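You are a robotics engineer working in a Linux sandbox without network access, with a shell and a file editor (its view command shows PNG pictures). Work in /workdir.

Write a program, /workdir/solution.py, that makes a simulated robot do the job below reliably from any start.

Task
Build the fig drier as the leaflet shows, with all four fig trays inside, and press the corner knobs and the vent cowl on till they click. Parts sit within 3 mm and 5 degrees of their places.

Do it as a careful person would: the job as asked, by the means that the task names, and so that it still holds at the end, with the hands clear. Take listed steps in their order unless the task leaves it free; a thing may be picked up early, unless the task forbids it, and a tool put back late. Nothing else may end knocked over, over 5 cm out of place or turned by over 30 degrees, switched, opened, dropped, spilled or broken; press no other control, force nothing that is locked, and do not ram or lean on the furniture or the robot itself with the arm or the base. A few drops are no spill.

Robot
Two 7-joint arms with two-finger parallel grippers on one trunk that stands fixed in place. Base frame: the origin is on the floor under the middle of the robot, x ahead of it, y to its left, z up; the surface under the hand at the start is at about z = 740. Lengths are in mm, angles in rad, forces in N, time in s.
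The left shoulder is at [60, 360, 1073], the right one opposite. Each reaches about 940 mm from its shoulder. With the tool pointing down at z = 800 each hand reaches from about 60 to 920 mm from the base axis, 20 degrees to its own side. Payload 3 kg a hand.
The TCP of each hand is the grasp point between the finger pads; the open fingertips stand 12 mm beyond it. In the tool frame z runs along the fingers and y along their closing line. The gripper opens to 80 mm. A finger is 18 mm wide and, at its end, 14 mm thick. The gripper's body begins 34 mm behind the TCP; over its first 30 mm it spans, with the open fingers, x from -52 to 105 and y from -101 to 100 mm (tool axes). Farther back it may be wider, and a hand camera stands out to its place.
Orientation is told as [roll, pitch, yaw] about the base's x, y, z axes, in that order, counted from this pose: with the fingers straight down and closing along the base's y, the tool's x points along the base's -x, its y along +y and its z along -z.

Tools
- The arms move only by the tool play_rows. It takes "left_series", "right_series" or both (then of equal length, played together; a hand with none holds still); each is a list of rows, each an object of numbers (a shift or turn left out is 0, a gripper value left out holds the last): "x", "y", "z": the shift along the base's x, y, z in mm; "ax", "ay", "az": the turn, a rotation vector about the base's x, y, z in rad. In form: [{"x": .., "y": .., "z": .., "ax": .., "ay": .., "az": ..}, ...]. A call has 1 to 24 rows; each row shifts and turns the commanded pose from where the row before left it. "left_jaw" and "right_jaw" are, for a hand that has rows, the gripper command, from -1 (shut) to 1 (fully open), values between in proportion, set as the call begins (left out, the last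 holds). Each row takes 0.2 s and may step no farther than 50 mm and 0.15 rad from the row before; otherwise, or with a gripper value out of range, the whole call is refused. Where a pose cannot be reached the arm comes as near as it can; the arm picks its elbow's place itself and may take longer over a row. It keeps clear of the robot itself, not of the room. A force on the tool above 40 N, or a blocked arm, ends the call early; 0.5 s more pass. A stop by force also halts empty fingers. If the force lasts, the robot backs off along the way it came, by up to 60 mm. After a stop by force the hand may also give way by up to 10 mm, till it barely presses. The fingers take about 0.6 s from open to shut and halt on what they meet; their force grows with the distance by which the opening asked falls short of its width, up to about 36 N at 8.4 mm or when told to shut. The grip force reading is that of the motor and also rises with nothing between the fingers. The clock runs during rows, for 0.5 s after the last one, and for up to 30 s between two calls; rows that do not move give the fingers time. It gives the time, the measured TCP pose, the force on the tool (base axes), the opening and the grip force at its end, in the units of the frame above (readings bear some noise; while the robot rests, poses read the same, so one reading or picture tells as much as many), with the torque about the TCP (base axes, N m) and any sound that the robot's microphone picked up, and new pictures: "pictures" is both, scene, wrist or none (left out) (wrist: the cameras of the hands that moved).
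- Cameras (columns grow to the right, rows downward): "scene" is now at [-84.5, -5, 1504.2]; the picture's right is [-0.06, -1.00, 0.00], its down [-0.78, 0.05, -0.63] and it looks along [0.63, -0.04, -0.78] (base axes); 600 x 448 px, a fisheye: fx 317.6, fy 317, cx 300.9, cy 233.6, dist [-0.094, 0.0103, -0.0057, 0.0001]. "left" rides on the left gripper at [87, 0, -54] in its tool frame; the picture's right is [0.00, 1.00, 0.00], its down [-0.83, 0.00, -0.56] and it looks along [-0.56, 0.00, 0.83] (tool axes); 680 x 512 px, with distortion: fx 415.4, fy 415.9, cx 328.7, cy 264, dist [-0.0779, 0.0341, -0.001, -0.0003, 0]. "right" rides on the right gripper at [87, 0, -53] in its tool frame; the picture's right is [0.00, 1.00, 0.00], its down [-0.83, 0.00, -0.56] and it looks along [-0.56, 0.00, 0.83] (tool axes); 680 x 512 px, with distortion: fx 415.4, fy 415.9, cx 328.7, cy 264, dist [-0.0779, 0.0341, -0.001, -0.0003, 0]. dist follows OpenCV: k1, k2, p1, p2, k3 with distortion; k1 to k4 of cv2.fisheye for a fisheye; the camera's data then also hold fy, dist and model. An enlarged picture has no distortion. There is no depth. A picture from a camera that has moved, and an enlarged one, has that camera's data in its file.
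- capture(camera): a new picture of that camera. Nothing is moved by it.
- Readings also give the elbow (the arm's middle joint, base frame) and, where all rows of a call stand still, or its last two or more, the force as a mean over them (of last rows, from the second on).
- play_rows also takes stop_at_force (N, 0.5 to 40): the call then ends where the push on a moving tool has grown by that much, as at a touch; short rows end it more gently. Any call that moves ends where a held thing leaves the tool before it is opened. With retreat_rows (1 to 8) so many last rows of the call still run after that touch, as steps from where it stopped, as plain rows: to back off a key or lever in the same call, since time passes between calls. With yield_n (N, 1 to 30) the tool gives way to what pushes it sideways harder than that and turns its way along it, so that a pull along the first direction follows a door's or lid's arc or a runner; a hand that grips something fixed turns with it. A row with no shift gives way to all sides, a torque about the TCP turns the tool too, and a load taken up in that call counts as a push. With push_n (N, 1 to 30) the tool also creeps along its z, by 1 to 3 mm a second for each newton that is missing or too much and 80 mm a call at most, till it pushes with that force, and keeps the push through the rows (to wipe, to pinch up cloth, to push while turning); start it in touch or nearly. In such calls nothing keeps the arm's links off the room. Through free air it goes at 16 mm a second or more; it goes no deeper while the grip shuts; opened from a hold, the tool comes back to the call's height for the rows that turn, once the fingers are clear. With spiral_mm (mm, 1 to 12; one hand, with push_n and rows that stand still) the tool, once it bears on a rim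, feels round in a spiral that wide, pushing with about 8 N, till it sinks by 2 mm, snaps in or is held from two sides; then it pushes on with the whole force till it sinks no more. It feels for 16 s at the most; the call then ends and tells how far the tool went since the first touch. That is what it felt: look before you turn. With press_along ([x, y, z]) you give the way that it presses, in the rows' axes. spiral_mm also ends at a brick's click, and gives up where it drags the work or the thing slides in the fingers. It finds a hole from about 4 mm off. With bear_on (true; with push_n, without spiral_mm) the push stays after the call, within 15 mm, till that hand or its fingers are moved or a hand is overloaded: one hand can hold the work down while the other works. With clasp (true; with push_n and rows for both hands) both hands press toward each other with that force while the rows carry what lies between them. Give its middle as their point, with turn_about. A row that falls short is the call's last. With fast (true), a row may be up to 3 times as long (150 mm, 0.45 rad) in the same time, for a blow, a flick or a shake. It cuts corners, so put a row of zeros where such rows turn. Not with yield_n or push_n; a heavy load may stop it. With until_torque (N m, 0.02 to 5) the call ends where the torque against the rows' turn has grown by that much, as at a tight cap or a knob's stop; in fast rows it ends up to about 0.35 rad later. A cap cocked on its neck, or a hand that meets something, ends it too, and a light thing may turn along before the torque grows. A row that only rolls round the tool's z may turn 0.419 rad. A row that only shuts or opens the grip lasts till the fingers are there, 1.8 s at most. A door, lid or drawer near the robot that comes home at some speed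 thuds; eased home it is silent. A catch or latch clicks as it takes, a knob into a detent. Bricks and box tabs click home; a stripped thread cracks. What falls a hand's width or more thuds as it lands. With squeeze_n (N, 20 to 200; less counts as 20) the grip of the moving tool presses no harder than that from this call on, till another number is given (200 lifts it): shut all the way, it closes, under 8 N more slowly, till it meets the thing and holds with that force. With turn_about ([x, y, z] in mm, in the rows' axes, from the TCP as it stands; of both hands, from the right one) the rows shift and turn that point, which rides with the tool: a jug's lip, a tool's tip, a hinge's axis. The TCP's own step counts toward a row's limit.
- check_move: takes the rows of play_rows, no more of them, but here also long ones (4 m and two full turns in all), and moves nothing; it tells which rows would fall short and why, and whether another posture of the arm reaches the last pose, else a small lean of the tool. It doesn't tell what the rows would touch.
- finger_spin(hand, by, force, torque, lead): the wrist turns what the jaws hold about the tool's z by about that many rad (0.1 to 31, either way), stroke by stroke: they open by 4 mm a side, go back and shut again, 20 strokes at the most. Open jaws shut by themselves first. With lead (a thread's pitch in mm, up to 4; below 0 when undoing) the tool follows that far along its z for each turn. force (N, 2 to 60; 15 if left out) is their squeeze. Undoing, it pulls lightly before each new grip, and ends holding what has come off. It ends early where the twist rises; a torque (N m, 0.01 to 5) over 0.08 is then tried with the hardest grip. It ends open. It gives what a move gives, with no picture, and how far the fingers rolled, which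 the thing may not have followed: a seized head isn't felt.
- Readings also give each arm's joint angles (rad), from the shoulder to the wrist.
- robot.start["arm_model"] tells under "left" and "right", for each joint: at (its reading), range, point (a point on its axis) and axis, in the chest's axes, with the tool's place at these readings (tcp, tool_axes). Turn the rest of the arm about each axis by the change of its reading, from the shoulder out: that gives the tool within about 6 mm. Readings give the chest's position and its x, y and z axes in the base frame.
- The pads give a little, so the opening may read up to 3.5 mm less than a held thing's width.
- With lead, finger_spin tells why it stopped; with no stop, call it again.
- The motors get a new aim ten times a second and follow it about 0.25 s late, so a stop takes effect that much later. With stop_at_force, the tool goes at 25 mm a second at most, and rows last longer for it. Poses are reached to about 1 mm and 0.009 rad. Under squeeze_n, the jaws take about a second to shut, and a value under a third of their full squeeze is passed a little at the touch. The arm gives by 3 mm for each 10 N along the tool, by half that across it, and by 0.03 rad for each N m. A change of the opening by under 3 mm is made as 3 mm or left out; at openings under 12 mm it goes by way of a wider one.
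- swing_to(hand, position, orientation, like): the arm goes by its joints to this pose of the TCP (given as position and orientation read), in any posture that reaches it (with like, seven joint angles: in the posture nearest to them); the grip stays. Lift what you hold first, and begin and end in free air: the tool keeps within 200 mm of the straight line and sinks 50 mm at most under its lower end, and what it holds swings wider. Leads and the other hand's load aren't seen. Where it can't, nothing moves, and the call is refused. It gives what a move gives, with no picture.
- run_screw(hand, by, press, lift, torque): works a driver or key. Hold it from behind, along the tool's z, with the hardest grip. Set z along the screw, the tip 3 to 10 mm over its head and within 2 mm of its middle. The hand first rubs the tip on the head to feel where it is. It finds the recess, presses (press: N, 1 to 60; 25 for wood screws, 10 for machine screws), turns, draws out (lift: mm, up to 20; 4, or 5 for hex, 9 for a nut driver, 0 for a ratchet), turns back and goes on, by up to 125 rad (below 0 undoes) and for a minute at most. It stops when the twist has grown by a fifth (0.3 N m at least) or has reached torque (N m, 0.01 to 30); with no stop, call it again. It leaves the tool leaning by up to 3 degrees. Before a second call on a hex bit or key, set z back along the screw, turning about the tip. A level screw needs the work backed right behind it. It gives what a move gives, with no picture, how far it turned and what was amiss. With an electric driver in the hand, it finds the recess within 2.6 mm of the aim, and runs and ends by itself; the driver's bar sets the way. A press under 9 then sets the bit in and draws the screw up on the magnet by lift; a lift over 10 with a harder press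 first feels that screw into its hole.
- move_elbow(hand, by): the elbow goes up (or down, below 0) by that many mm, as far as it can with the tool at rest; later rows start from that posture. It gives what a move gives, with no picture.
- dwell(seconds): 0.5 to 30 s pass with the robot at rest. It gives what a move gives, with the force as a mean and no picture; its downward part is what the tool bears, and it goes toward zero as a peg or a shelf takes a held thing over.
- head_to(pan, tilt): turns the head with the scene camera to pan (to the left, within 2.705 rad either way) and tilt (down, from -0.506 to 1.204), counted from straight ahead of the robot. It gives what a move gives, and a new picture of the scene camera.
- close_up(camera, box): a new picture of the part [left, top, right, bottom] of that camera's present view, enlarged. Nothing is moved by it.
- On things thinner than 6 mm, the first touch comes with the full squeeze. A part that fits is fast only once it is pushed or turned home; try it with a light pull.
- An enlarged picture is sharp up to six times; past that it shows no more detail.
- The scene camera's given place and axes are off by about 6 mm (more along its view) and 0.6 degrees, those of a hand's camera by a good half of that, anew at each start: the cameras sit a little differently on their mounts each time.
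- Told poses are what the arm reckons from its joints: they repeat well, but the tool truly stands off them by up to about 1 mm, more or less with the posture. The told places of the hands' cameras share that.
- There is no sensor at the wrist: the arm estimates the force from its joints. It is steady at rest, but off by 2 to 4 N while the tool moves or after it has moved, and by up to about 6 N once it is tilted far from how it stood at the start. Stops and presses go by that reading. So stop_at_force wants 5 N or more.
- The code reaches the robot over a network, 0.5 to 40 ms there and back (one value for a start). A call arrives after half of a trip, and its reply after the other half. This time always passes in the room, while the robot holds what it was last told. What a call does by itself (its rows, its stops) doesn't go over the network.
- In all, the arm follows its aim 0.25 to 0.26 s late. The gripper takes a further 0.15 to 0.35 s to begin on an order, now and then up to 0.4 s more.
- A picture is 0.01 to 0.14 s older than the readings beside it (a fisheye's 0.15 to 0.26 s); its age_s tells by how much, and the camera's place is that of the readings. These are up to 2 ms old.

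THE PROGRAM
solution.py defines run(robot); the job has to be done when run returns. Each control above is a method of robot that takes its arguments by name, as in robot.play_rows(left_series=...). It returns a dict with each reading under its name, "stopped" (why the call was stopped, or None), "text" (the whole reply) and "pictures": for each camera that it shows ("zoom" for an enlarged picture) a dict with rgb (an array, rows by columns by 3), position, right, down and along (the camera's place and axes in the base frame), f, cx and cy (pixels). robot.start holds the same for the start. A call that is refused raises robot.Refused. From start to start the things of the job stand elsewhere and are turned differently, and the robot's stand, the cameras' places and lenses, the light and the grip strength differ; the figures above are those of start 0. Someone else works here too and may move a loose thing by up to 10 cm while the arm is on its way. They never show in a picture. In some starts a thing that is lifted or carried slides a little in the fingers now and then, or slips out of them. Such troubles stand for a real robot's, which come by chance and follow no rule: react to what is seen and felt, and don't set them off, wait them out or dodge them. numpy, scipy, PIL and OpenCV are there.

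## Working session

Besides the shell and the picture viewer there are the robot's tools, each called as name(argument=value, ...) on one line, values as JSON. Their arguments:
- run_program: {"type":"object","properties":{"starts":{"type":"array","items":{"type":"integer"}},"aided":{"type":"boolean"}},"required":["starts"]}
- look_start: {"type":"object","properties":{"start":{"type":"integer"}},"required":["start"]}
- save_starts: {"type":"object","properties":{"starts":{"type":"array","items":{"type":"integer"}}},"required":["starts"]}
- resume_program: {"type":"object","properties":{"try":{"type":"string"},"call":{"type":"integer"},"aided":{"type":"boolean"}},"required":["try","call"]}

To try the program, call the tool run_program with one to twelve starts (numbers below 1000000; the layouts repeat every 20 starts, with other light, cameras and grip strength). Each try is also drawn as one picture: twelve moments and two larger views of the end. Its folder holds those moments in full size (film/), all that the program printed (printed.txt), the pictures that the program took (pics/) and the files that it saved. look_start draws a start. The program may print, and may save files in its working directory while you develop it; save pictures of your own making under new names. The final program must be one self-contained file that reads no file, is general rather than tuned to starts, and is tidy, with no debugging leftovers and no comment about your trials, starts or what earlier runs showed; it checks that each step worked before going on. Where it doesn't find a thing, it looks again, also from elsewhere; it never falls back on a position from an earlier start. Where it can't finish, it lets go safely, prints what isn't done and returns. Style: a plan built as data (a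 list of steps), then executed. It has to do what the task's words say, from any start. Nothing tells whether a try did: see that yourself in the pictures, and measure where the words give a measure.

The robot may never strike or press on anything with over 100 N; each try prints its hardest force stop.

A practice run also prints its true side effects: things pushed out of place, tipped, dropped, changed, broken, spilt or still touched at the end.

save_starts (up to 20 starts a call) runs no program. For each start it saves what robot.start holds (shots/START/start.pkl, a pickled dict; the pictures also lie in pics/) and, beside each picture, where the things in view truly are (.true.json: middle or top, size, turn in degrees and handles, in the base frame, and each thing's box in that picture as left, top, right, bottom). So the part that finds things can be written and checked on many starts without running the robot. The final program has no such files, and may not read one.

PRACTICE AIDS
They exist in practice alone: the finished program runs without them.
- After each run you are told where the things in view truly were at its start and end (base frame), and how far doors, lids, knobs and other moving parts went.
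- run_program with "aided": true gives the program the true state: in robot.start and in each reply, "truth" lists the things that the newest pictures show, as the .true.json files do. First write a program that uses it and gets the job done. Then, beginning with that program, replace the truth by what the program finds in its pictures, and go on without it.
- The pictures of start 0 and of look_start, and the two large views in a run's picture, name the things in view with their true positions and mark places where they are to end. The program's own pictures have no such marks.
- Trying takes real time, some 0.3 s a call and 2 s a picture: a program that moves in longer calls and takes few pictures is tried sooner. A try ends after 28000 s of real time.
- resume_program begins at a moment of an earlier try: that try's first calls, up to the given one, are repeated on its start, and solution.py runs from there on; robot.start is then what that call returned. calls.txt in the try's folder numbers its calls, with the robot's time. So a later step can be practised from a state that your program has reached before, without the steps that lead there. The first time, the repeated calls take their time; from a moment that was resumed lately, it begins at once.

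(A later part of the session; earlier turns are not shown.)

```bash
cd /workdir && cat src/90_plan.py src/70_bench.py src/60_arm.py
```

```text
# ---------------------------------------------------------------- the plan

TRIES = 10
CLEAR_AWAY = ("take the hands clear", Builder.finish)
PLAN = [
    ("find the parts", Builder.look_round),
    ("calibrate the right hand's camera", Builder.calibrate, "right", ROOFS),
    ("calibrate the left hand's camera", Builder.calibrate, "left", TRAYS),
    ("take stock of the parts", Builder.take_stock),
    ("clear a place to build at", Builder.clear_site),
    ("peg the nearer side frame into the base", Builder.build_in, FRAMES, NEAR_SEAT, Builder.stand_in),
    ("draw the base within reach", Builder.site_base, NEAR_SEAT),
    ("peg the other side frame into the base", Builder.build_in, FRAMES, FAR_SEAT, Builder.stand_in),
    ("bring out the parts that the drier would hide", Builder.gather),
    ("slide the back screen down", Builder.build_in, SCREENS, BACK_SEAT, Builder.stand_in),
    *((f"slide fig tray {number} in", Builder.build_in, TRAYS, seat, Builder.slide_in)
      for number, seat in enumerate(TRAY_SEATS, 1)),
    ("slide the front screen down", Builder.build_in, SCREENS, FRONT_SEAT, Builder.stand_in),
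    ("set the roof on the pegs", Builder.build_in, ROOFS, ROOF_SEAT, Builder.stand_in),
    *((f"press corner knob {number} on till it clicks", Builder.build_in, KNOBS, seat, Builder.set_on)
      for number, seat in enumerate(KNOB_SEATS, 1)),
    ("press the vent cowl on till it clicks", Builder.build_in, COWLS, COWL_SEAT, Builder.set_on),
    CLEAR_AWAY,
]


def carry_out(builder, name, action, *arguments):
    """Tries a step a few times; returns whether it was done."""
    for _ in range(TRIES):
        try:
            action(builder, *arguments)
            return True
        except (Setback, builder.robot.Refused) as trouble:
            print(f"{name}: {trouble}")
    return False


def run(robot):
    builder = Builder(robot)
    for number, step in enumerate(PLAN):
        if not carry_out(builder, *step):
            carry_out(builder, *CLEAR_AWAY)
            print("Not done: " + "; ".join(name for name, *_ in PLAN[number:]))
            return
    print("The fig drier is built.")
# ---------------------------------------------------------------- the table and what is on it

TABLE_Z = 740.0
AREA = np.array([[505.0, -720.0], [940.0, 720.0]])  # where parts may lie; behind it stands the leaflet
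EMPTY_HEIGHT, LOAD_HEIGHT, BERTH = 220.0, 45.0, 25.0  # over the table, and from what stands on it


def around(pose, radius, height=0.0):
    return moved(upright(pose), circle(radius, 0.0, 12) + circle(radius, height, 12))


def surroundings(shape, pose, margin):
    """The corners of a box that holds the shape with a margin."""
    return moved(pose, list(itertools.product(*(shape.bounds + [[-margin], [margin]]).T)))


class Bench:
    """Knows where the parts are and moves the hands among them."""

    def __init__(self, robot):
        self.robot = robot
        self.arms = self.right, self.left = Arm(robot, "right", -1), Arm(robot, "left", 1)
        self.right.mate, self.left.mate = self.left, self.right
        self.parts = []
        self.table_z = TABLE_Z
        self.building = False

    def all_of(self, kind):
        return [part for part in self.parts if part.kind is kind]

    @property
    def base(self):
        return self.all_of(BASES)[0]

    def standing(self, *but):
        return [part for part in self.parts if part not in (*but, self.left.load, self.right.load)]

    def nearer_arm(self, part):
        return max(self.arms, key=lambda arm: arm.slack(part.pose))

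    def is_on_table(self, part):
        return part.kind.marks and abs(part.pose[2, 3] - self.table_z) < 4 and tilt_of(part.pose) < 0.06

    def assembly(self, holder):
        """The base or the rack with all that sits in it. Trays lie too loosely to be measured by."""
        members = [(part.kind.shape, part.seat) for part in self.parts if part.holder is holder]
        return Shape.joined([(holder.kind.shape, IDENTITY)] + [member for member in members if member[0] is not TRAY],
                            [member for member in members if member[0] is TRAY])

    def put_at(self, holder, pose):
        holder.pose = pose
        for part in self.parts:
            if part.holder is holder:
                part.note(pose @ part.seat)

    def obstacles(self, *but):
        return np.vstack([np.zeros((0, 3))] + [part.points() for part in self.standing(*but)])

    def is_clear(self, arm, pose, opening, points, margin=3.0):
        """Whether the hand can come down to just before a pose, and from there along its fingers into it."""
        hand, wrist = hand_shape(opening), arm.wrist(pose)
        if hand.lowest(pose) < self.table_z:
            return False
        points = points[np.abs(points - pose[:3, 3]).max(1) < 450]
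        forearm, offsets = (arm.shoulder - wrist) / np.linalg.norm(arm.shoulder - wrist), points - wrist
        off_forearm = np.linalg.norm(offsets - np.clip(offsets @ forearm, 0, 380)[:, None] * forearm, axis=1)
        return not (off_forearm.min(initial=99) < 62 or hand.escape(backed(pose, margin - 0.5), pose[:3, 2], points, margin)
                    or hand.escape(backed(pose, 35), UP, points, margin))

    def headroom(self, bodies, height):
        """How far some (shape, pose) have to rise to be this high over the table and over all that stands on it."""
        points = self.obstacles()
        points = points[points[:, 2] > self.table_z + height - BERTH]
        return max(max(self.table_z + height - shape.lowest(pose), shape.escape(pose, UP, points, BERTH))
                   for shape, pose in bodies)

    def overhead(self, arm, pose):
        """The pose straight above this one in which the hand, and its load, keep clear of everything."""
        load = [(arm.load.kind.shape, pose @ arm.lie)] if arm.load else []
        return raised(pose, self.headroom([(arm.body(), pose), *load], LOAD_HEIGHT if load else EMPTY_HEIGHT))

    def cross(self, arm, goal):
        """Up, across and down to the goal. A load is carried no higher than it has to be."""
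        level = min(arm.pose[2, 3], goal[2, 3])
        poses = [raised(pose, level - pose[2, 3]) for pose in (arm.pose, *arm.way(arm.pose, goal, 38.0))]
        heights = ndimage.maximum_filter1d([self.overhead(arm, pose)[2, 3] for pose in poses], 3)
        if arm.load:
            heights[[0, -1]] = np.maximum(heights[[0, -1]], (arm.pose[2, 3], goal[2, 3]))
        else:
            heights = np.maximum(heights, np.linspace(arm.pose[2, 3], goal[2, 3], len(poses)))
        heights = np.minimum(np.maximum.accumulate(heights), np.maximum.accumulate(heights[::-1])[::-1])
        arm.go(*(raised(pose, height - level) for pose, height in zip(poses, heights)))
        arm.raise_elbow()
        if arm.pose[2, 3] > goal[2, 3] + 2:
            arm.go(goal)

    def post(self, arm):
        """The pose from which an idle hand watches the drier."""
        return arm.looking_at(moved(self.base.pose, (0, 0, 150)), 520, -1.0 * arm.side, -0.45)

    def withdraw(self, arm, place):
        if misfit_of(arm.pose, place)[0] > 40:
            self.cross(arm, place)
            arm.untwist()

    def travel(self, arm, goal):
        """Goes to the goal, the other hand having withdrawn."""
        mate = arm.mate
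        watches = self.building and mate.side * (self.post(mate)[1, 3] - goal[1, 3]) > 120
        self.withdraw(mate, self.post(mate) if watches else mate.rest)
        if apart(arm.pose, goal) < 30 and misfit_of(arm.pose, goal)[1] < 0.15:
            arm.go(goal)
        else:
            self.cross(arm, goal)

    def park(self):
        for arm in sorted(self.arms, key=lambda arm: -arm.side * arm.pose[1, 3]):
            self.withdraw(arm, arm.rest)


# ---------------------------------------------------------------- an arm with its hand and camera

HAND_TO_WRIST, WRIST_OFFSET, ARM_LENGTH = 210.0, 88.0, 719.0
ROLL_MIDDLE, ROLL_RANGE, MOST_TILT = 0.785, 2.65, 1.0
LEAST_TURN = 0.006  # the arm follows neither smaller turns nor shifts of less than a whole millimetre
MOST_ROWS = 24
PLAIN_POSTURE = [0.0, 0.0, 0.0, 2.3, 0.0, 1.0]


class Setback(Exception):
    """Something did not work out; the step may be tried again."""


def row_of(step):
    return dict(zip(("x", "y", "z", "ax", "ay", "az"), map(float, step)))


def rows_through(poses):
    return [row_of([*(after - before)[:3, 3], *step_of(after @ inverse(before))[3:]])
            for before, after in zip(poses, poses[1:])]


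class Arm:
    def __init__(self, robot, name, side):
        self.robot, self.name, self.side = robot, name, side
        self.shoulder = np.array([60.0, 360.0 * side, 1073.0])
        self.rest = at(330, 620 * side, 1050)
        self.read(robot.start)
        self.lens = View(robot.start["pictures"][name])
        self.mount = inverse(self.pose) @ self.lens.told
        self.mount_error = self.posture_error = IDENTITY
        self.load = self.grip = self.lie = None  # the held part, the grip on it and its pose in the hand
        self.mate = None
        self.clicked = False

    def read(self, reply):
        self.reply = reply
        self.pose = at(*reply[self.name + "_position"])
        self.pose[:3, :3] = Rotation.from_euler("xyz", reply[self.name + "_orientation"]).as_matrix()
        self.opening = reply[self.name + "_width"]
        self.force = np.array(reply[self.name + "_wrist_force"])

    # What the arm can reach

    def wrist(self, pose):
        flange = moved(pose, (0, 0, HAND_TO_WRIST))
        outward = flange - self.shoulder
        outward -= pose[:3, 2] * (outward @ pose[:3, 2])
        return flange - WRIST_OFFSET * outward / np.linalg.norm(outward)

    def slack(self, pose):
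        """How much farther the arm could stretch."""
        return ARM_LENGTH - float(np.linalg.norm(self.wrist(pose) - self.shoulder))

    def easy_yaw(self, pose):
        """The yaw at which the last joint is in the middle of its range."""
        x, y = pose[:2, 3] - self.shoulder[:2]
        return math.atan2(y, x) - self.side * ROLL_MIDDLE

    def roll(self, pose):
        return wrapped(yaw_of(pose) - self.easy_yaw(pose))

    def strain(self, pose):
        """How awkward a pose is: best the hand is upright, faces away from the shoulder and has reach to spare."""
        return 8 * abs(self.roll(pose) - self.side * ROLL_MIDDLE) + 60 * tilt_of(pose) - min(self.slack(pose), 25)

    def reaches(self, pose, spare=6.0):
        tilt = tilt_of(pose)
        return tilt < MOST_TILT and abs(self.roll(pose)) < ROLL_RANGE - 0.6 * tilt and self.slack(pose) > spare

    def can_turn_to(self, goal):
        """Whether the joints allow a pose; for a hand that leans much, the robot itself is asked."""
        if tilt_of(goal) < 0.55:
            return True
        rows = rows_through([self.pose] + self.way(self.pose, goal, 150.0, 0.4))
        return "fall short" not in self.robot.check_move(**{self.name + "_series": rows})["text"]

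    def within_reach(self, pose):
        for _ in range(3):
            inward = self.shoulder[:2] - pose[:2, 3]
            pose = at(*(max(0.0, 3.0 - self.slack(pose)) * inward / np.linalg.norm(inward))) @ pose
        return pose

    # Moving

    def way(self, start, goal, stride, turn=0.14):
        """Evenly spaced poses after start up to goal, turning the way that the last joint allows."""
        ends = []
        for pose in (start, goal):
            yaw = self.easy_yaw(pose) + self.roll(pose)
            ends.append(np.r_[step_of(pose @ at(yaw=-yaw)), yaw])
        change = ends[1] - ends[0]
        count = math.ceil(max(np.linalg.norm(change[:3]) / stride, (np.linalg.norm(change[3:6]) + abs(change[6])) / turn, 1))
        return [self.within_reach(motion(step) @ at(yaw=step[6])) for step in np.linspace(*ends, count + 1)[1:]]

    def play(self, rows, **options):
        """Plays the rows; returns why they were stopped, if they were."""
        self.posture_error = IDENTITY
        for first in range(0, len(rows), MOST_ROWS):
            self.read(self.robot.play_rows(**{self.name + "_series": rows[first:first + MOST_ROWS]}, **options))
            self.clicked |= any(sound in str(self.reply.get("heard")) for sound in ("snap", "click"))
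            if self.load and self.opening < min(self.grip.width - 4, 15):
                self.load.lost = True
                raise Setback(f"the {self.let_go().kind.name} slipped out of the fingers")
            if self.reply["stopped"]:
                return self.reply["stopped"]
        return None

    def move(self, *goals, start=None, stride=40.0, **options):
        """Goes through the goals, or, given a start, makes the steps that would lead from there through them."""
        poses = [self.pose if start is None else start]
        for goal in goals:
            poses += self.way(poses[-1], goal, stride)
        return self.play(rows_through(poses), **options)

    def go(self, *goals, stride=40.0):
        """A move through free air."""
        stopped = self.move(*goals, stride=stride)
        if stopped:
            raise Setback(f"the {self.name} arm was {stopped}")

    def lift(self, height, stride=10.0):
        self.go(raised(self.pose, height), stride=stride)

    def feel(self, shift, force=7.0, stride=3.0):
        """A slow shift that ends at a touch; returns whether it did."""
        return bool(self.move(at(*shift) @ self.pose, stride=stride, stop_at_force=force))

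    def press(self, force):
        """Presses down step by step, up to this force or a click; returns by how much the aim was lowered."""
        self.clicked, rest, travel = False, self.force[2], 0.0
        while not self.clicked and self.force[2] - rest < force and travel < 1.5 * force:
            travel += 3.0
            if self.play([{"z": -1.0}] * 3):
                break
        return travel

    def settle(self, goal, point=(0.0, 0.0, 0.0)):
        """Goes to the goal and corrects the pose until a point of the hand is where the goal has it."""
        self.go(goal, stride=20.0)
        for may_turn in (True, True, False, False):
            turn = step_of(goal @ inverse(self.pose))[3:]
            turn *= may_turn * (np.abs(turn) > LEAST_TURN)
            lever = moved(motion([0, 0, 0, *turn]), self.pose[:3, :3] @ point)
            shift = np.round(0.85 * (moved(goal, point) - self.pose[:3, 3] - lever))
            if not (turn.any() or shift.any()):
                return
            self.play([row_of([*shift, *turn])])

    def raise_elbow(self):
        """Brings an elbow that has sunk to one side back up, so that the forearm comes down from above."""
        sideways = np.cross(UP, self.wrist(self.pose) - self.shoulder)
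        if abs((self.reply[self.name + "_elbow"] - self.shoulder) @ sideways) > 120 * np.linalg.norm(sideways):
            self.read(self.robot.move_elbow(hand=self.name, by=200))

    def untwist(self):
        """Swings the arm, far from everything, back into its plain posture if its upper arm has twisted."""
        joints = list(self.reply[self.name + "_joint angles"])
        if abs(joints[2]) > 0.8:
            try:
                self.read(self.robot.swing_to(hand=self.name, position=self.reply[self.name + "_position"],
                                              orientation=self.reply[self.name + "_orientation"],
                                              like=PLAIN_POSTURE + joints[6:]))
            except self.robot.Refused:
                self.raise_elbow()

    def set_jaws(self, opening):
        if abs(opening - self.opening) > 2:
            self.play([{"x": 0.0}] * 2, **{self.name + "_jaw": opening / 40.0 - 1.0})

    def held(self):
        """The pose of the part in the hand."""
        return self.pose @ self.lie

    def let_go(self):
        part, self.load = self.load, None
        part.pose = self.held()
        self.set_jaws(self.grip.opening)
        return part

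    def body(self):
        return hand_shape(round(self.opening))

    # Looking

    def looking_at(self, point, distance, yaw, pitch=0.0):
        """The hand's pose that has a point before its camera, well below the fingers in the picture."""
        turned = at(yaw=yaw) @ pitched(pitch)
        return at(*(point - moved(turned @ self.mount, distance * np.array([0.0, -0.17, 0.985])))) @ turned

    def look(self, points):
        """An enlarged picture of these points."""
        error = self.mount_error @ self.posture_error
        self.lens.pose = self.pose @ self.mount @ error
        picture = self.robot.close_up(camera=self.name, box=self.lens.box_around(points))["pictures"]["zoom"]
        return View(picture, error, [(Shape(meshes=self.body().boxes[:6]), self.pose), (self.mate.body(), self.mate.pose)])
```

```bash
cd /workdir && cat src/50_kinds.py src/10_geometry.py
```

```text
# ---------------------------------------------------------------- the parts of the kit

CLEAR_SIGHT = 0.42


@dataclass(eq=False)
class Grip:
    """A way to hold a part."""
    pose: np.ndarray          # the hand's, in the part's frame
    width: float              # between the fingers
    opening: int              # of the fingers as they come to it
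    seats: bool = False       # whether the part can be built in from it
    pinch: bool = False       # whether just the fingertips get hold
    rough: np.ndarray = None  # how the part lay, if it is only to be set down like that elsewhere
    cost: float = 0.0


@dataclass(eq=False)
class Kind:
    """How a kind of part looks, how it is held and how it goes in."""
    name: str
    count: int
    shape: Shape
    marks: list = None                           # its colours, if it stands on the table
    core: list = None                            # and those by which it is found when it has fallen
    flips: list = field(default_factory=lambda: [IDENTITY])  # turns that leave the latter much the same
    spins: int = 2                               # in how many turns about its z it is just the same
    spacing: float = 150.0                       # how near two of them can lie
    grips: list = field(default_factory=list)
    play: tuple = (3.0, 0.8, 3.0, 0.02, 0.05, 0.01)  # in the fingers, along and about the hand's axes
    entries: list = field(default_factory=list)  # ways into its seat: its poses, counted from the seat
    hover: np.ndarray = field(default_factory=lambda: at(z=12))  # where it waits, counted from the way's start
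    last: np.ndarray = field(default_factory=at)  # its pose as it is let go, counted from the seat
    clear_sight: float = CLEAR_SIGHT             # the least agreement in a hand's camera
    least_agreement: float = 0.25                # and in a search
    least_merit: float = 0.1
    room: float = 10.0                           # that it needs beside the drier to be picked up

    def __post_init__(self):
        body = Shape(meshes=hand_shape(80).boxes[6:])
        self.grips = [grip for grip in self.grips if not body.escape(grip.pose, grip.pose[:3, 2], self.shape.skin, 3.0)]

    @property
    def round(self):
        return self.spins > 4

    @property
    def middle(self):
        return self.shape.bounds.mean(0)

    @property
    def top(self):
        """The middle of the face by which it is pressed down."""
        return UP * self.shape.skin[np.abs(self.shape.skin[:, :2]).max(1) < 20, 2].max()

    def spun(self, pose):
        return [pose @ at(yaw=turn) for turn in turns(self.spins)]

    def flipped(self, pose):
        """Poses about the same middle that are easily taken for this one."""
        centre = pose @ at(*self.middle)
        centre = at(*centre[:3, 3]) if self.round else centre @ inverse(self.flips[0])
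        return [centre @ flip @ at(*-self.middle) for flip in self.flips]


def leaning(grips, seating=0.0):
    """The grips, and the same with the hand leaning about the fingers' closing line, which gives more reach."""
    return grips + [Grip(backed(grip.pose, 6 * size) @ pitched(lean), grip.width, grip.opening,
                         seats=size <= seating, cost=grip.cost + 200 * size)
                    for size in (0.1, 0.2, 0.3, 0.4, 0.5) for lean in (size, -size) for grip in grips]


def round_grips(height, reach, width):
    """Across the axis at this height, from straight above to straight below."""
    return [Grip(backed(at(z=height) @ pitched(lean), reach + min(3.5, 6 * abs(lean))), width, width + 20,
                 seats=abs(lean) < 0.31, cost=200 * abs(lean)) for lean in 0.15 * np.arange(-20, 22)]


def rail_grips(offsets, height, width, seating=0.0):
    """Across the top rail, from its middle toward the camera's end."""
    return leaning([Grip(at(0, side * offset, height, -side * QUARTER), width, width + 22, seats=True, cost=2 * offset)
                    for offset in offsets for side in (1, -1)], seating)


def side_grips(x, y, width):
    """Across the thickness of an upright side."""
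    return [Grip(at(x, side * y, z) @ rolled(-side * QUARTER) @ at(yaw=yaw), width, width + 26, cost=100)
            for z in (40, 70) for side in (1, -1) for yaw in (QUARTER, -QUARTER)]


def pinches(face, x, bars):
    """Across bars (y, z, width, whether upright) from the face toward +x or -x, with the fingertips at x."""
    return [Grip(backed(at(x, y, z) @ pitched(face * QUARTER), FINGERTIP) @ at(yaw=turn + QUARTER * (not standing)),
                 width, width + 14, pinch=True, cost=200 + 0.3 * math.hypot(y, z - 70))
            for y, z, width, standing in bars for turn in (0, math.pi)]


def straight_entry(height, depth):
    return [[at(z=height + 3), at(z=height - depth)]]


def leaning_entry(side):
    """A screen has no chamfer: one corner dips into its groove, then the edge, then the screen is set upright."""
    return [at(side * across, along, FRAME_HEIGHT - depth) @ motion([0, 0, 0, -rake, side * lean, 0]) @ at(-4 * side, -77)
            for across, along, depth, lean, rake in ((2.0, 75.0, -3.0, 0.2, 0.03), (2.0, 75.0, 2.0, 0.2, 0.03),
                                                     (2.0, 78.2, 2.0, 0.2, 0.03), (2.0, 78.2, 2.0, 0.2, 0.0),
                                                     (4.7, 78.0, 2.5, 0.2, 0.0), (4.7, 77.5, 4.5, 0.1, 0.0),
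                                                     (4.2, 77.0, 8.0, 0.0, 0.0))]


def toppled(*tilts):
    return [IDENTITY, pitched(math.pi)] + [at(yaw=yaw) @ pitched(tilt) for tilt in tilts for yaw in turns(10)]


FLAT_FLIPS = [pitched(QUARTER) @ rolled(roll) @ at(yaw=yaw) for roll in turns(4) for yaw in turns(2)]
TRAY_GRIPS = leaning([Grip(at(0, 57, 17, yaw), TRAY_WALL, 28, seats=True) for yaw in (0, math.pi)]
                     + [Grip(at(66.5, 17, 17, yaw), TRAY_WALL, 20, cost=150) for yaw in (QUARTER, -QUARTER)])
FRAME_GRIPS = (rail_grips((20, 40), 136, 16, 0.4) + side_grips(2, 78, 20)
               + pinches(-1, -3.5, [(y, z, 24, True) for y in (68, -68) for z in (30, 70, 110)] + [(0, 135, 14, False)])
               + pinches(1, 13, [(y, z, 38, False) for y in (0, 35, -35) for z in (29, 61, 93)]))
SCREEN_BARS = [(y, z, 13, True) for y in (70.5, -70.5) for z in (30, 70, 110)] \
    + [(y, z, 13, False) for y in (0, 40, -40) for z in (6.5, 133.5)]
SCREEN_GRIPS = rail_grips((0, 15, 30), 140, 8) + side_grips(0, 77, 8) + pinches(1, 1.5, SCREEN_BARS)
ROUND_PLAY = (1.0, 0.8, 1.5, 0.005, 0.03, 0.005)

BASES = Kind("drier base", 1, BASE, BASE_MARKS, BASE_MARKS[:4])
RACKS = Kind("rack", 1, RACK, RACK_MARKS, least_agreement=0.1, least_merit=0.04)
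ROOFS = Kind("drier roof", 1, ROOF, ROOF_MARKS, ROOF_MARKS[:2] + ROOF_MARKS[3:], [IDENTITY, at(yaw=QUARTER)],
             grips=leaning([Grip(at(z=22.5, yaw=yaw), 36, 60, seats=True) for yaw in (0, QUARTER)]),
             play=(1.0, 0.8, 2.0, 0.02, 0.05, 0.05), entries=straight_entry(PEG_ABOVE, 6))
TRAYS = Kind("fig tray", 4, TRAY, TRAY_MARKS, TRAY_CORE, [IDENTITY, at(yaw=QUARTER)], spacing=100, grips=TRAY_GRIPS,
             play=(3.0, 0.8, 3.0, 0.05, 0.05, 0.02), entries=[[at(y=152, z=4), at(y=112, z=4)]],
             hover=at(y=22, z=12), last=at(y=42))
KNOBS = Kind("corner knob", 4, KNOB, KNOB_MARKS, KNOB_CORE, toppled(QUARTER, 2.45), 24, 24, round_grips(10, 5, 22),
             ROUND_PLAY, straight_entry(PEG_ABOVE - ROOF_HEIGHT, 5), clear_sight=0.3, least_merit=0.2, room=55)
COWLS = Kind("vent cowl", 1, COWL, COWL_MARKS, COWL_CORE, toppled(1.2, 2.7), 24, 40, round_grips(25, 3, 42),
             ROUND_PLAY, straight_entry(SPIGOT, 5), clear_sight=0.3, least_merit=0.12, room=45)
FRAMES = Kind("side frame", 2, FRAME, None, FRAME_CORE, FLAT_FLIPS, 1, grips=FRAME_GRIPS,
              entries=straight_entry(PEG_BELOW, 6))
SCREENS = Kind("fly screen", 2, SCREEN, None, SCREEN_CORE, FLAT_FLIPS[:4:2], grips=SCREEN_GRIPS,
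               entries=[leaning_entry(1), leaning_entry(-1)])
ON_TABLE = (ROOFS, BASES, RACKS, TRAYS, KNOBS, COWLS)

# Where the parts belong, in the base's frame; its +y is the front.
EAVES = BASE_HEIGHT + FRAME_HEIGHT
NEAR_SEAT, FAR_SEAT = at(-POST_X, 0, BASE_HEIGHT), at(POST_X, 0, BASE_HEIGHT, math.pi)
BACK_SEAT, FRONT_SEAT = (at(0, y, BASE_HEIGHT, QUARTER) for y in (-GROOVE_Y, GROOVE_Y))
TRAY_SEATS = [at(z=BASE_HEIGHT + top) for top in RUNNER_TOPS]
ROOF_SEAT = at(z=EAVES)
KNOB_SEATS = [at(x, y, EAVES + ROOF_HEIGHT) for x, y in both(POST_X, POST_Y)]
COWL_SEAT = at(z=EAVES + COLLAR_TOP - SPIGOT)


@dataclass(eq=False)
class Part:
    """A part with its last known pose."""
    kind: Kind
    pose: np.ndarray
    holder: "Part" = None     # the rack or the base that it sits in
    seat: np.ndarray = None   # its pose on that holder
    lost: bool = False        # it is no longer at its pose and has to be looked for
    stray: bool = False       # it was lost and may lie any way up
    doubts: int = 0           # how often it was not to be had at its pose
    clicked: bool = False

    def points(self):
        return moved(self.pose, self.kind.shape.skin)

    def note(self, pose):
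        """Notes a new pose, turned as like the old one as the part's symmetry allows."""
        turn = yaw_of(inverse(pose) @ self.pose)
        self.pose = pose @ at(yaw=turn if self.kind.round else turn - wrapped(turn, 2 * math.pi / self.kind.spins))


"""Builds the fig drier as its leaflet shows. Lengths are in mm, angles in rad."""
import itertools
import math
from dataclasses import dataclass, field
from functools import cached_property, lru_cache

import cv2
import numpy as np
from scipy import ndimage
from scipy.optimize import least_squares
from scipy.spatial.transform import Rotation

# ---------------------------------------------------------------- poses

IDENTITY = np.eye(4)
UP = np.array([0.0, 0.0, 1.0])
QUARTER = math.pi / 2


def motion(step):
    """The pose of a shift and a rotation vector."""
    result = np.eye(4)
    result[:3, :3] = Rotation.from_rotvec(step[3:6]).as_matrix()
    result[:3, 3] = step[:3]
    return result


def step_of(pose):
    """The shift and the rotation vector of a pose."""
    return np.r_[pose[:3, 3], Rotation.from_matrix(pose[:3, :3]).as_rotvec()]


def at(x=0.0, y=0.0, z=0.0, yaw=0.0):
    cos, sin = math.cos(yaw), math.sin(yaw)
    return np.array([[cos, -sin, 0.0, x], [sin, cos, 0.0, y], [0.0, 0.0, 1.0, z], [0.0, 0.0, 0.0, 1.0]])


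def pitched(angle):
    return motion([0.0, 0.0, 0.0, 0.0, angle, 0.0])


def rolled(angle):
    return motion([0.0, 0.0, 0.0, angle, 0.0, 0.0])


def raised(pose, height):
    return at(z=height) @ pose


def backed(pose, distance):
    """The pose shifted along its own z."""
    return pose @ at(z=distance)


def inverse(pose):
    return np.linalg.inv(pose)


def moved(pose, points):
    return np.asarray(points, float) @ pose[:3, :3].T + pose[:3, 3]


def yaw_of(pose):
    """The turn about z that is left when the pose is set upright the shortest way."""
    return math.atan2(pose[1, 0] - pose[0, 1], pose[0, 0] + pose[1, 1])


def tilt_of(pose):
    return math.acos(max(-1.0, min(1.0, pose[2, 2])))


def upright(pose, z=None):
    return at(pose[0, 3], pose[1, 3], pose[2, 3] if z is None else z, yaw_of(pose))


def wrapped(angle, period=2 * math.pi):
    return (angle + period / 2) % period - period / 2


def apart(one, other):
    """The level distance between two poses."""
    return float(np.linalg.norm(one[:2, 3] - other[:2, 3]))


def misfit_of(pose, goal):
    """The distance and the angle between two poses."""
    step = step_of(inverse(goal) @ pose)
    return np.linalg.norm(step.reshape(2, 3), axis=1)


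def turns(count):
    return np.arange(count) * 2 * math.pi / count


def circle(radius, z, count=8):
    return [(radius * math.cos(turn), radius * math.sin(turn), z) for turn in turns(count)]


def both(*values):
    """Every combination of signs of the values."""
    return list(itertools.product(*[(value, -value) for value in values]))
```

```bash
cd /workdir && cat src/30_vision.py src/40_finding.py
```

```text
# ---------------------------------------------------------------- pictures


class View:
    """A picture with its camera; mount_error corrects the camera's told pose, hands are (shape, pose) in its way."""

    def __init__(self, picture, mount_error=IDENTITY, hands=()):
        self.picture, self.hands, self.told = picture, list(hands), np.eye(4)
        axes = np.column_stack([picture[name] for name in ("right", "down", "along")])
        self.told[:3, :3] = Rotation.from_matrix(axes).as_matrix()
        self.told[:3, 3] = picture["position"]
        self.pose = self.told @ mount_error
        self.focal = np.array([picture["f"], picture.get("fy", picture["f"])], float)
        self.centre = np.array([picture["cx"], picture["cy"]], float)
        self.lens = picture.get("model")
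        self.distortion = picture.get("dist")
        self.image = cv2.GaussianBlur(np.asarray(picture["rgb"], np.float32), (0, 0), 0.7)
        self.root = np.sqrt(self.image)
        self.size = np.array(self.image.shape[1::-1])
        self.blurred = {}

    @cached_property
    def tones(self):
        return tones(self.image)

    def edges(self, blur):
        """For eight directions, at half the size, how much an edge across that direction stands out nearby."""
        blur = max(1, round(blur / 2))
        if blur not in self.blurred:
            slopes = np.stack([cv2.Sobel(self.root, -1, *order, scale=0.25) for order in ((1, 0), (0, 1))], -1)
            maps = np.array([cv2.pyrDown(np.minimum(np.linalg.norm(slopes @ way, axis=2), 1))
                             for way in np.float32(circle(1, 0, 16))[:8, :2]])
            self.blurred[blur] = np.array([cv2.GaussianBlur(edge, (0, 0), blur - 0.5) - cv2.blur(edge, (6 * blur + 3,) * 2)
                                           for edge in maps - np.roll(maps, 4, 0)])
        return self.blurred[blur]

    def depth(self, blockers, points, margin):
        """The share of the way to each point after which one of the blockers or hands is met."""
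        ends = np.vstack([self.pose[:3, 3], points])
        nearest = np.full(len(points), np.inf)
        for shape, pose in (*self.hands, *blockers):
            local = moved(inverse(pose), ends)
            nearest = np.minimum(nearest, shape.depth(local[0], local[1:], margin))
        return nearest

    def pixels(self, points, pose=IDENTITY):
        """Where points, given in the frame of pose, show in the picture."""
        local = moved(inverse(self.pose) @ pose, points)
        flat = local[..., :2] / np.maximum(local[..., 2:], 1e-3)
        square = (flat ** 2).sum(-1, keepdims=True)
        if self.lens == "fisheye":
            radius = np.sqrt(square) + 1e-9
            angle = np.arctan(radius)
            flat = flat * angle * np.polyval([*self.distortion[::-1], 1], angle ** 2) / radius
        elif self.distortion is not None:
            k1, k2, p1, p2, k3 = self.distortion
            square = np.minimum(square, 2.0)
            x, y = np.clip(flat[..., :1], -2, 2), np.clip(flat[..., 1:], -2, 2)
            flat = flat * np.polyval([k3, k2, k1, 1], square) + np.concatenate(
                [2 * p1 * x * y + p2 * (square + 2 * x * x), p1 * (square + 2 * y * y) + 2 * p2 * x * y], -1)
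        return flat * self.focal + self.centre

    def inside(self, pixels, border=3):
        return ((pixels > border) & (pixels < self.size - 1 - border)).all(-1)

    def box_around(self, points):
        """The part of the picture that holds these points, as far as they are in it."""
        pixels = np.clip(self.pixels(points), 0, self.size - 1)
        half = np.clip(1.1 * (np.ptp(pixels, axis=0) / self.size).max(), 0.17, 1.0) * (self.size - 1) / 2
        middle = np.clip((pixels.min(0) + pixels.max(0)) / 2, half, self.size - 1 - half)
        return [int(value) for value in (*(middle - half + 0.5), *(middle + half + 0.5))]

    def sample(self, pixels):
        pixels = np.clip(pixels, -1e4, 1e4).astype(np.float32)
        return cv2.remap(self.root, pixels[..., 0], pixels[..., 1], cv2.INTER_LINEAR, borderMode=cv2.BORDER_REPLICATE)


class Trace:
    """The edges of a shape in a view, each matched to the picture's nearest clear edge."""

    def __init__(self, view, shape, pose, blockers, reach):
        points, ways = shape.edges(moved(inverse(pose), view.pose[:3, 3]))
        keep = view.inside(view.pixels(points, pose)) & (view.depth(blockers, moved(pose, points), 0.5 * reach) >= 1)
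        points, ways = points[keep], ways[keep]
        self.view, self.points = view, points
        self.pixels = view.pixels(points, pose)
        along = view.pixels(points + 0.01 * ways, pose) - self.pixels
        along /= np.linalg.norm(along, axis=1, keepdims=True) + 1e-12
        self.across = np.c_[-along[:, 1], along[:, 0]]
        self.scale = view.focal[0] / np.maximum(moved(inverse(view.pose) @ pose, points)[:, 2], 1.0)
        self.reach = np.maximum(2.0, reach * self.scale)
        self.offset, self.strength = self.match(along) if len(points) else (np.zeros(0), np.zeros(0))

    def match(self, along):
        steps = np.arange(-2 * math.ceil(self.reach.max()) - 4, 2 * math.ceil(self.reach.max()) + 5) / 2
        line = self.pixels[:, None] + steps[None, :, None] * self.across[:, None]
        profile = sum(self.view.sample(line + side * along[:, None]) for side in (-2, 0, 2)) / 3
        slope = np.linalg.norm(profile[:, 4:] - profile[:, :-4], axis=2)
        left, middle, right = slope[:, :-2], slope[:, 1:-1], slope[:, 2:]
        steps = steps[3:-3]
        share = steps / self.reach[:, None]
        merit = middle * (middle >= left) * (middle >= right) * (np.abs(share) <= 1) * np.exp(-share ** 2)
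        best = (np.arange(len(merit)), merit.argmax(1))
        bend = np.minimum(left[best] - 2 * middle[best] + right[best], -1e-6)
        offset = steps[best[1]] + 0.25 * np.clip((left[best] - right[best]) / bend, -2, 2)
        return offset, np.minimum(middle[best] * (merit[best] > 0), 1.0)

    def shift(self, pose):
        """How far each edge point moves across its edge when the shape takes this pose."""
        return ((self.view.pixels(self.points, pose) - self.pixels) * self.across).sum(1)

    def agreement(self):
        """For each edge point, how clearly the picture has an edge just there (0 to 1)."""
        return self.strength * (np.abs(self.offset) < np.maximum(0.8, 0.3 * self.scale))


COARSE = (4.0, 3.0, 2.0, 1.5, 1.0, 0.6, 0.6)
FINE = (1.5, 1.0, 0.6, 0.6)


def agreement_of(traces):
    """The share of the traces' edges that the pictures bear out."""
    values = np.concatenate([trace.agreement() for trace in traces])
    return float(values.mean()) if len(values) >= 8 else 0.0


def adjust(sights, place, spread, reaches=COARSE, start=None):
    """Finds the unknowns for which the shapes' edges lie on those in the pictures.

    sights: (view, shape, blockers) each; place(unknowns) gives a pose for each sight; spread is how
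    far from zero each unknown is expected. Returns the unknowns and a trace for each sight.
    """
    spread = np.asarray(spread, float)
    unknowns = np.zeros(len(spread)) if start is None else np.array(start, float)
    for reach in reaches:
        traces = [Trace(view, shape, pose, blockers, reach)
                  for (view, shape, blockers), pose in zip(sights, place(unknowns))]
        offset, strength, scale, window = (np.concatenate([getattr(trace, name) for trace in traces])
                                           for name in ("offset", "strength", "scale", "reach"))
        slopes = np.column_stack([
            np.concatenate([trace.shift(pose) for trace, pose in zip(traces, place(unknowns + step))]) / 1e-3
            for step in 1e-3 * np.diag(spread)])
        trust = strength ** 2 / (1.0 + (0.25 * scale) ** 2)
        change = np.zeros(len(spread))
        for tolerance in (1.0, 1.0, 0.6, 0.6, 0.4, 0.4, 0.4):
            weight = trust / (1 + ((offset - slopes @ change) / (tolerance * window)) ** 2) ** 2
            change = np.linalg.solve(slopes.T @ (slopes * weight[:, None]) + np.eye(len(spread)),
                                     slopes.T @ (weight * offset) - unknowns / spread)
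        unknowns = unknowns + change * spread
    return unknowns, traces


def best_of(*fits):
    return max(fits, key=lambda result: result[1])


def fit(views, shape, guess, spread, blockers=(), reaches=COARSE, starts=(None,)):
    """The pose of a shape near a guess, and its agreement; spread is along and about its own axes."""
    sights = [(view, shape, blockers) for view in views]
    found = [adjust(sights, lambda step: [guess @ motion(step)] * len(views), spread, reaches, start)
             for start in starts]
    return best_of(*((guess @ motion(step), agreement_of(traces)) for step, traces in found))


def scan(views, shape, guess, spread, blockers=(), count=4000):
    """Like fit, for a guess that may be far off: tries many poses against blurred edges and improves the best."""
    random, middle = np.random.default_rng(0), shape.bounds.mean(0)
    pivot, samples = guess @ at(*middle), []
    for trace in (Trace(view, shape, guess, blockers, 1.0) for view in views):
        some = random.permutation(len(trace.points))[:300 if len(views) < 3 else 120]
        ways = np.round(np.arctan2(*trace.across[some].T[::-1]) * 8 / math.pi).astype(int) % 8
        samples += [(trace.view, trace.points[some] - middle, ways, trace.scale.mean())] if len(some) else []

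    def merits(steps, blur):
        total = np.zeros(len(steps))
        for view, points, ways, scale in samples:
            places = points @ Rotation.from_rotvec(-steps[:, 3:]).as_matrix() + steps[:, None, :3]
            pixels = np.clip(view.pixels(places, pivot) + 1, 0, view.size - 1).astype(int) // 2
            total += view.edges(blur * scale)[ways, pixels[..., 1], pixels[..., 0]].sum(1)
        return total

    steps = spread * random.normal(size=(count, 6))
    for blur, most in ((3.0, 400), (2.0, 100), (1.0, 20)):
        scores = np.concatenate([merits(some, blur) for some in np.array_split(steps, 1 + len(steps) // 2000)])
        steps, scores = steps[np.argsort(-scores)[:most]], -np.sort(-scores)[:most]
        stride = np.minimum(spread, 0.7 * blur * np.repeat((1.0, 1 / (shape.bounds[1] - middle).max()), 3))
        for _ in range(12):
            trials = steps + stride * random.normal(size=steps.shape)
            gains = np.maximum(merits(trials, blur) - scores, 0)
            steps, scores = np.where(gains[:, None] > 0, trials, steps), scores + gains
    found = pivot @ motion(steps[scores.argmax()]) @ at(*-middle)
    return fit(views, shape, found, np.minimum(spread, (3, 3, 3, 0.1, 0.1, 0.1)), blockers, COARSE[2:])


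# ---------------------------------------------------------------- finding parts by their colours


def ramp(value, low, high):
    return np.clip((value - low) / (high - low), 0, 1).astype(np.float32)


def chroma(image, floor):
    """Red over green, green over blue and the brightness, as logarithms."""
    logs = np.log(image + floor)
    return np.dstack([logs[..., 0] - logs[..., 1], logs[..., 1] - logs[..., 2], logs[..., 1]])


def tones(image):
    """For each pixel, how much it has each of the parts' colours, judged against the table's grey."""
    sample = image[::4, ::4].reshape(-1, 3)
    sample = sample[sample[:, 1] > 0.37 * np.percentile(sample[:, 1], 95)]
    casts, grey = chroma(sample, 6.0)[0, :, :2], np.full(3, 150.0)
    for width in (0.3, 0.15, 0.1):
        near = (np.abs(casts - chroma(grey, 6.0)[0, 0, :2]) < width).all(1)
        if near.sum() > 50:
            grey = np.median(sample[near], 0)
    red, yellow, light = np.moveaxis(chroma(image / grey, 0.08), 2, 0)
    warm = ramp(red + 0.25 * yellow, 0.1, 0.22) * ramp(red, 0.02, 0.1) * ramp(light, -1.8, -1.3)
    maps = {"red": ramp(red, 0.33, 0.48), "warm": warm, "green": ramp(-red, 0.1, 0.22),
            "wood": warm * ramp(-red, -0.6, -0.45), "brown": ramp(red, 0.12, 0.22) * ramp(-light, 0.05, 0.25),
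            "dark": ramp(-light, 0.2, 0.7) * (1 - warm), "light": ramp(light, -0.4, -0.1) * (1 - warm),
            "table": ramp(light, -0.6, -0.3) * ramp(-light, -0.32, -0.18) * (1 - warm)}
    maps["metal"] = (1 - maps["table"]) * (1 - warm)
    return {**maps, **{"not " + name: 1 - value for name, value in maps.items()}}


def spread_out(z, *points):
    return [(x, y, z) for point in points for x, y in set(both(*point))]


# Colours that a part shows, and where. The first entry holds however the part is turned.
# Round parts have their x toward the camera.
BASE_MARKS = [("dark", circle(36, 18, 6)), ("wood", spread_out(18, (70, 0), (0, 62), (100, 0), (0, 82))),
              ("dark", spread_out(18, (54, 46))), ("wood", spread_out(18, (102, 50), (60, 84), (102, 84))),
              ("not wood", spread_out(18, (56, 25), (25, 48)))]
ROOF_MARKS = [("red", circle(55, 8, 6)), ("red", spread_out(8, (94, 77), (94, 30), (40, 77))),
              ("not red", circle(15, 24, 6)), ("not red", spread_out(8, (114, 50), (60, 97)))]
TRAY_MARKS = [("red", circle(6, 15, 4)), ("red", spread_out(15, (42, 0), (42, 34))),
              ("not red", spread_out(15, (0, 34), (21, 17), (21, 40))),
              ("red", spread_out(15, (36, 34), (48, 34), (42, 28), (42, 40))),
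              ("wood", spread_out(18, (66.5, 0), (66.5, 40), (0, 57), (40, 57)))]
RACK_MARKS = [("not light", circle(12, 100, 4)), ("green", spread_out(144, (25, 0))),
              ("green", spread_out(144, (25, 40), (25, 72))), ("wood", spread_out(163, (80, 0), (80, 40), (80, 74))),
              ("green", [point for z in (40, 80, 120) for point in spread_out(z, (25, 75))]),
              ("not light", spread_out(18, (100, 84), (50, 84), (0, 84)))]
KNOB_MARKS = [("brown", [(0, 0, 10)]), ("brown", [(0, 7, 10), (0, -7, 10), (8, 0, 6), (-3, 0, 17)]),
              ("not warm", [(0, 18, 10), (0, -18, 10), (22, 0, 0), (-20, 0, 20)]),
              ("not warm", [(14, 15, 2), (14, -15, 2), (-14, 15, 18), (-14, -15, 18)]),
              ("table", circle(34, 8))]
COWL_MARKS = [("dark", [(17, y, 15) for y in (-8, -4, 0, 4, 8)]), ("light", circle(12, 30, 6)),
              ("table", [(0, 32, 10), (0, -32, 10), (30, 0, 0), (20, 24, 0), (20, -24, 0), (-32, 0, 26)]),
              ("not dark", [(17, y, 15) for y in (-34, -28, 28, 34)]), ("not warm", circle(26, 12))]
LEAST_LIKENESS = 0.15


def likeness(views, marks, spots):
    """How well the views show these marks at each spot (x, y, z, yaw); unseen marks count half."""
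    score = np.ones(len(spots))
    for tone, points in marks:
        alive = np.flatnonzero(score > 0.1)
        x, y, z = np.array(points, float).T
        cos, sin = np.cos(spots[alive, 3:]), np.sin(spots[alive, 3:])
        places = spots[alive, None, :3] + np.dstack([cos * x - sin * y, sin * x + cos * y, z + 0 * cos])
        total, seen = np.full(places.shape[:2], 0.005), np.full(places.shape[:2], 0.01)
        for view in views:
            pixels = view.pixels(places)
            inside = view.inside(pixels)
            total[inside] += view.tones[tone][tuple(pixels[inside].round().astype(int).T[::-1])]
            seen += inside
        score[alive] *= (total / seen).mean(1)
    return score * (score > 0.1)


def search(views, kind, low, high, z, cell=3.0):
    """Poses between two corners at which the views show a kind's colours, each with its score."""
    x, y = (grid.ravel() for grid in np.mgrid[low[0]:high[0]:cell, low[1]:high[1]:cell])
    eye = views[0].pose[:3, 3]
    spots = np.c_[x, y, z + 0 * x, np.arctan2(eye[1] - y, eye[0] - x)]
    spots = spots[np.any([view.inside(view.pixels(spots[:, :3])) for view in views], axis=0)]
    spots = spots[likeness(views, kind.marks[:1], spots) > 0.4]
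    if not kind.round:
        spots = np.c_[np.repeat(spots[:, :3], 36, 0), np.tile(turns(36) / 2, len(spots))]
    score = np.concatenate([likeness(views, kind.marks, some) for some in np.array_split(spots, 1 + len(spots) // 50000)])
    found = []
    while len(found) < 12 and score.max(initial=0) > LEAST_LIKENESS:
        best = spots[score.argmax()]
        offsets = np.c_[spots[:, :3] - best[:3], wrapped(spots[:, 3] - best[3], math.pi)]
        distance = np.linalg.norm(offsets[:, :2], axis=1)
        weight = np.maximum(score - 0.8 * score.max(), 0) * (distance < 15) * (np.abs(offsets[:, 3]) < 0.3)
        found.append((at(*(best + weight @ offsets / weight.sum())), float(score.max())))
        score = score * (distance > kind.spacing)
    return found


# ---------------------------------------------------------------- finding a fallen part, however it lies

CELL = 4.0


def line(start, end, count):
    return list(np.linspace(start, end, count))


def ball(radius, z):
    ways = np.array([way for way in itertools.product((-1, 0, 1), repeat=3) if any(way)])
    return list(radius * ways / np.linalg.norm(ways, axis=1, keepdims=True) + (0, 0, z))


# Colours that fill a part's body, and where.
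FRAME_CORE = [("wood", line((2, 68, -8), (2, 68, 152), 12) + line((2, -68, -8), (2, -68, 152), 12)
               + line((0, -48, 135), (0, 48, 135), 7)
               + [point for top in RUNNER_TOPS for point in line((9, -44, top - 2), (9, 44, top - 2), 5)]),
              ("not wood", [(2, y, z) for y in (100, -100) for z in (20, 70, 120)] + [(2, 0, -15), (2, 0, 160)])]
SCREEN_CORE = [("green", [point for y in (70.5, -70.5) for point in line((0, y, 6), (0, y, 134), 10)]
                + [point for z in (6.5, 133.5) for point in line((0, -57, z), (0, 57, z), 9)])]
TRAY_CORE = [("wood", spread_out(10, (66.5, 0), (66.5, 28), (66.5, 57), (0, 57), (22, 57), (44, 57))),
             ("red", [(x, y, 13) for x, y in FIGS])]
KNOB_CORE = [("brown", ball(6, 10)), ("not brown", ball(24, 10))]
COWL_CORE = [("metal", ball(9, 19)), ("not metal", ball(36, 19))]


def evidence(views, blockers, names, low, high):
    """For each of these colours, a grid between two corners of how well all the views show it in each cell."""
    grid = np.mgrid[tuple(map(slice, low, high, [CELL] * 3))].astype(np.float32)
    points = grid.reshape(3, -1).T
    sums, seen = {name: np.zeros(len(points)) for name in names}, np.zeros(len(points))
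    for view in views:
        columns, rows = np.mgrid[1:view.size[0]:3, 1:view.size[1]:3]
        rays = np.c_[(np.c_[columns.ravel(), rows.ravel()] - view.centre) / view.focal, np.ones(rows.size)]
        known = view.depth(blockers, moved(view.pose, rays), 1.0).reshape(rows.shape)
        pixels = view.pixels(points)
        shown = np.flatnonzero(view.inside(pixels))
        column, row = pixels[shown].round().astype(int).T
        behind = known[column // 3, row // 3] - moved(inverse(view.pose), points[shown])[:, 2]
        for name, total in sums.items():
            value = view.tones[name][row, column] * np.where(np.isfinite(behind), 0.6, 1.0)
            total[shown] += (behind > 0) * np.log((value + 0.1) / 0.5)
        seen[shown] += behind > 0
    return {name: ((0.5 * np.exp(total / len(views)) - 0.1) * np.minimum(seen / 2, 1)).reshape(grid.shape[1:])
            for name, total in sums.items()}


class Hunt:
    """Looks between two corners for poses in which a kind's body fills what has its colours in all the views."""

    def __init__(self, views, blockers, kind, low, high):
        self.kind, self.low, self.random = kind, low, np.random.default_rng(0)
        self.grids = evidence(views, blockers, {name.removeprefix("not ") for name, _ in kind.core}, low, high)

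    def jolted(self, poses, shift, turn):
        steps = self.random.normal(size=(2, len(poses), 3))
        poses = poses.copy()
        poses[:, :3, 3] += shift * steps[0]
        poses[:, :3, :3] = Rotation.from_rotvec(turn * steps[1] * (not self.kind.round)).as_matrix() @ poses[:, :3, :3]
        return poses

    def seeds(self, count=40000):
        """Poses of the body's middle, turned at random, that have one of its points in a likely cell."""
        name, points = self.kind.core[0]
        grid, choice = self.grids[name], self.random.choice
        poses = choice([at(yaw=yaw) @ flip for yaw in turns(24) for flip in self.kind.flips], count)
        poses = self.jolted(poses, 0.0, self.random.uniform(0, 1, (count, 1)) ** 2)
        weights = grid.ravel() ** 4 + 1e-9
        cells = np.transpose(np.unravel_index(choice(grid.size, count, p=weights / weights.sum()), grid.shape))
        offsets = poses[:, :3, :3] @ (choice(points, count) - self.kind.middle)[..., None]
        poses[:, :3, 3] = self.low + CELL * cells - offsets[..., 0]
        return poses

    def merits(self, grids, poses):
        product = 1.0
        for name, points in self.kind.core:
            places = poses[:, :3, :3] @ (points - self.kind.middle).T + poses[:, :3, 3:] - self.low[:, None]
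            values = ndimage.map_coordinates(grids[name.removeprefix("not ")], places.swapaxes(0, 1) / CELL, order=1)
            product = product * (1 - values if name.startswith("not ") else values).mean(1)
        return product

    def climb(self, poses, blur, most):
        """Improves the best few poses, in different places, step by step."""
        grids = {name: ndimage.gaussian_filter(grid, blur) for name, grid in self.grids.items()}
        merits = self.merits(grids, poses)
        order = np.argsort(-merits)
        keep = order[np.sort(np.unique(poses[order, :3, 3] // (CELL * blur), axis=0, return_index=True)[1])[:most]]
        poses, merits = poses[keep], merits[keep]
        for size in np.geomspace(5 * blur, blur, 60):
            trials = self.jolted(poses, size, size / 80)
            gains = self.merits(grids, trials) - merits
            poses, merits = np.where(gains[:, None, None] > 0, trials, poses), merits + np.maximum(gains, 0)
        return poses, merits

    def guesses(self, count=3):
        """The likeliest poses, each in another place."""
        poses = self.seeds()
        for blur, most in ((1.5, 800), (1.0, 200), (0.5, 60)):
            poses, merits = self.climb(poses, blur, most)
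        for _ in range(count):
            if merits.max() > LEAST_LIKENESS:
                best = poses[merits.argmax()]
                merits = merits * (np.linalg.norm(poses[:, :3, 3] - best[:3, 3], axis=1) > 30)
                yield best @ at(*-self.kind.middle)
```

```bash
cd /workdir && ls runs | tail -12; cat dev/mk.sh; cat dev/sum.sh; cat dev/lc.sh; cat dev/lg.sh; ls dev; ls runs/034_start19 | head -50
```

```text
032_start10
033_start10
033_start12
033_start15
033_start16
033_start9
034_start0
034_start13
034_start17
034_start18
034_start19
034_start9
#!/bin/bash
# usage: [DROPS="dict(frame=.5,screen=.5,tray=.2,roof=.3,knob=.3,cowl=.5,most=4,rows=(2,30))"] [SEED=n] mk.sh [stop step] [state file]   |  mk.sh final
cd /workdir
if [ "$1" = final ]; then cat src/*.py > solution.py; else
( cat src/*.py dev/trace.py; echo "STOP, DROPS, SEED = ${1:-99}, ${DROPS:-None}, ${SEED:-0}"; if [ -n "$2" ]; then echo "RESUME = '/workdir/$2'"; else echo "RESUME = None"; fi ) > solution.py; fi
python3 -m py_compile solution.py && rm -rf __pycache__
#!/bin/bash
# sum.sh runprefix : one line per run plus setbacks
for d in /workdir/runs/$1*; do echo "== $(basename $d) $(grep '=====' $d/log.txt | tail -1)"; grep -E '!!!|STOP stopped|HEARD' $d/log.txt | grep -v "'snap')\]" | sed -E 's/^([0-9]+ [^ ]+) .*(STOP|HEARD)/\1 \2/' | cut -c1-${W:-200} | head -${N:-12}; done
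#!/bin/bash
# lc.sh run fromcall tocall [grep]
awk -v a=$2 -v b=$3 '$1>=a && $1<=b' /workdir/runs/$1*/log.txt | grep -E "${4:-.}" | sed -E 's/\] F \[/ F[/; s/, / /g; s/ +/ /g; s/stopped in //; s/; the commanded pose.*//' | cut -c1-${W:-210}
#!/bin/bash
# lg.sh run from to [grep]
sed -n "/===== $2 /,/===== $3 /p" /workdir/runs/$1*/log.txt | grep -E "${4:-.}" | sed -E 's/\] F \[/ F[/; s/, / /g; s/ +/ /g; s/ t[0-9.]+ / /' | cut -c1-${W:-230}
base0.py
c1.py
cal.pkl
cw.py
e1.py
exp.py
f1.py
hd.py
k1.py
kin.py
km.py
layouts.py
lc.sh
lg.sh
m1.py
m2.py
m3.py
map.py
meas.py
mk.sh
mont.py
mt.py
mx.sh
n1.py
n2.py
n3.py
names.py
o1.py
o2.py
o3.py
off.py
r1.py
r2.py
r3.py
r4.py
sub.py
sum.sh
table.py
trace.py
x_pinch.py
calls.txt
film
film.png
found0718.pkl
found0777.pkl
found0806.pkl
hunt0100.pkl
hunt0161.pkl
hunt0204.pkl
hunt0237.pkl
hunt0268.pkl
hunt0307.pkl
hunt0347.pkl
hunt0388.pkl
hunt0421.pkl
hunt0442.pkl
hunt0484.pkl
hunt0521.pkl
hunt0556.pkl
hunt0589.pkl
hunt0610.pkl
hunt0649.pkl
hunt0691.pkl
hunt0730.pkl
hunt0750.pkl
hunt0800.pkl
insp0116.pkl
insp0130.pkl
insp0149.pkl
insp0172.pkl
insp0181.pkl
insp0192.pkl
insp0218.pkl
insp0229.pkl
insp0249.pkl
insp0260.pkl
insp0279.pkl
insp0290.pkl
insp0300.pkl
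insp0321.pkl
insp0337.pkl
insp0356.pkl
insp0365.pkl
insp0376.pkl
insp0402.pkl
insp0413.pkl
insp0433.pkl
insp0453.pkl
insp0466.pkl
insp0475.pkl
```

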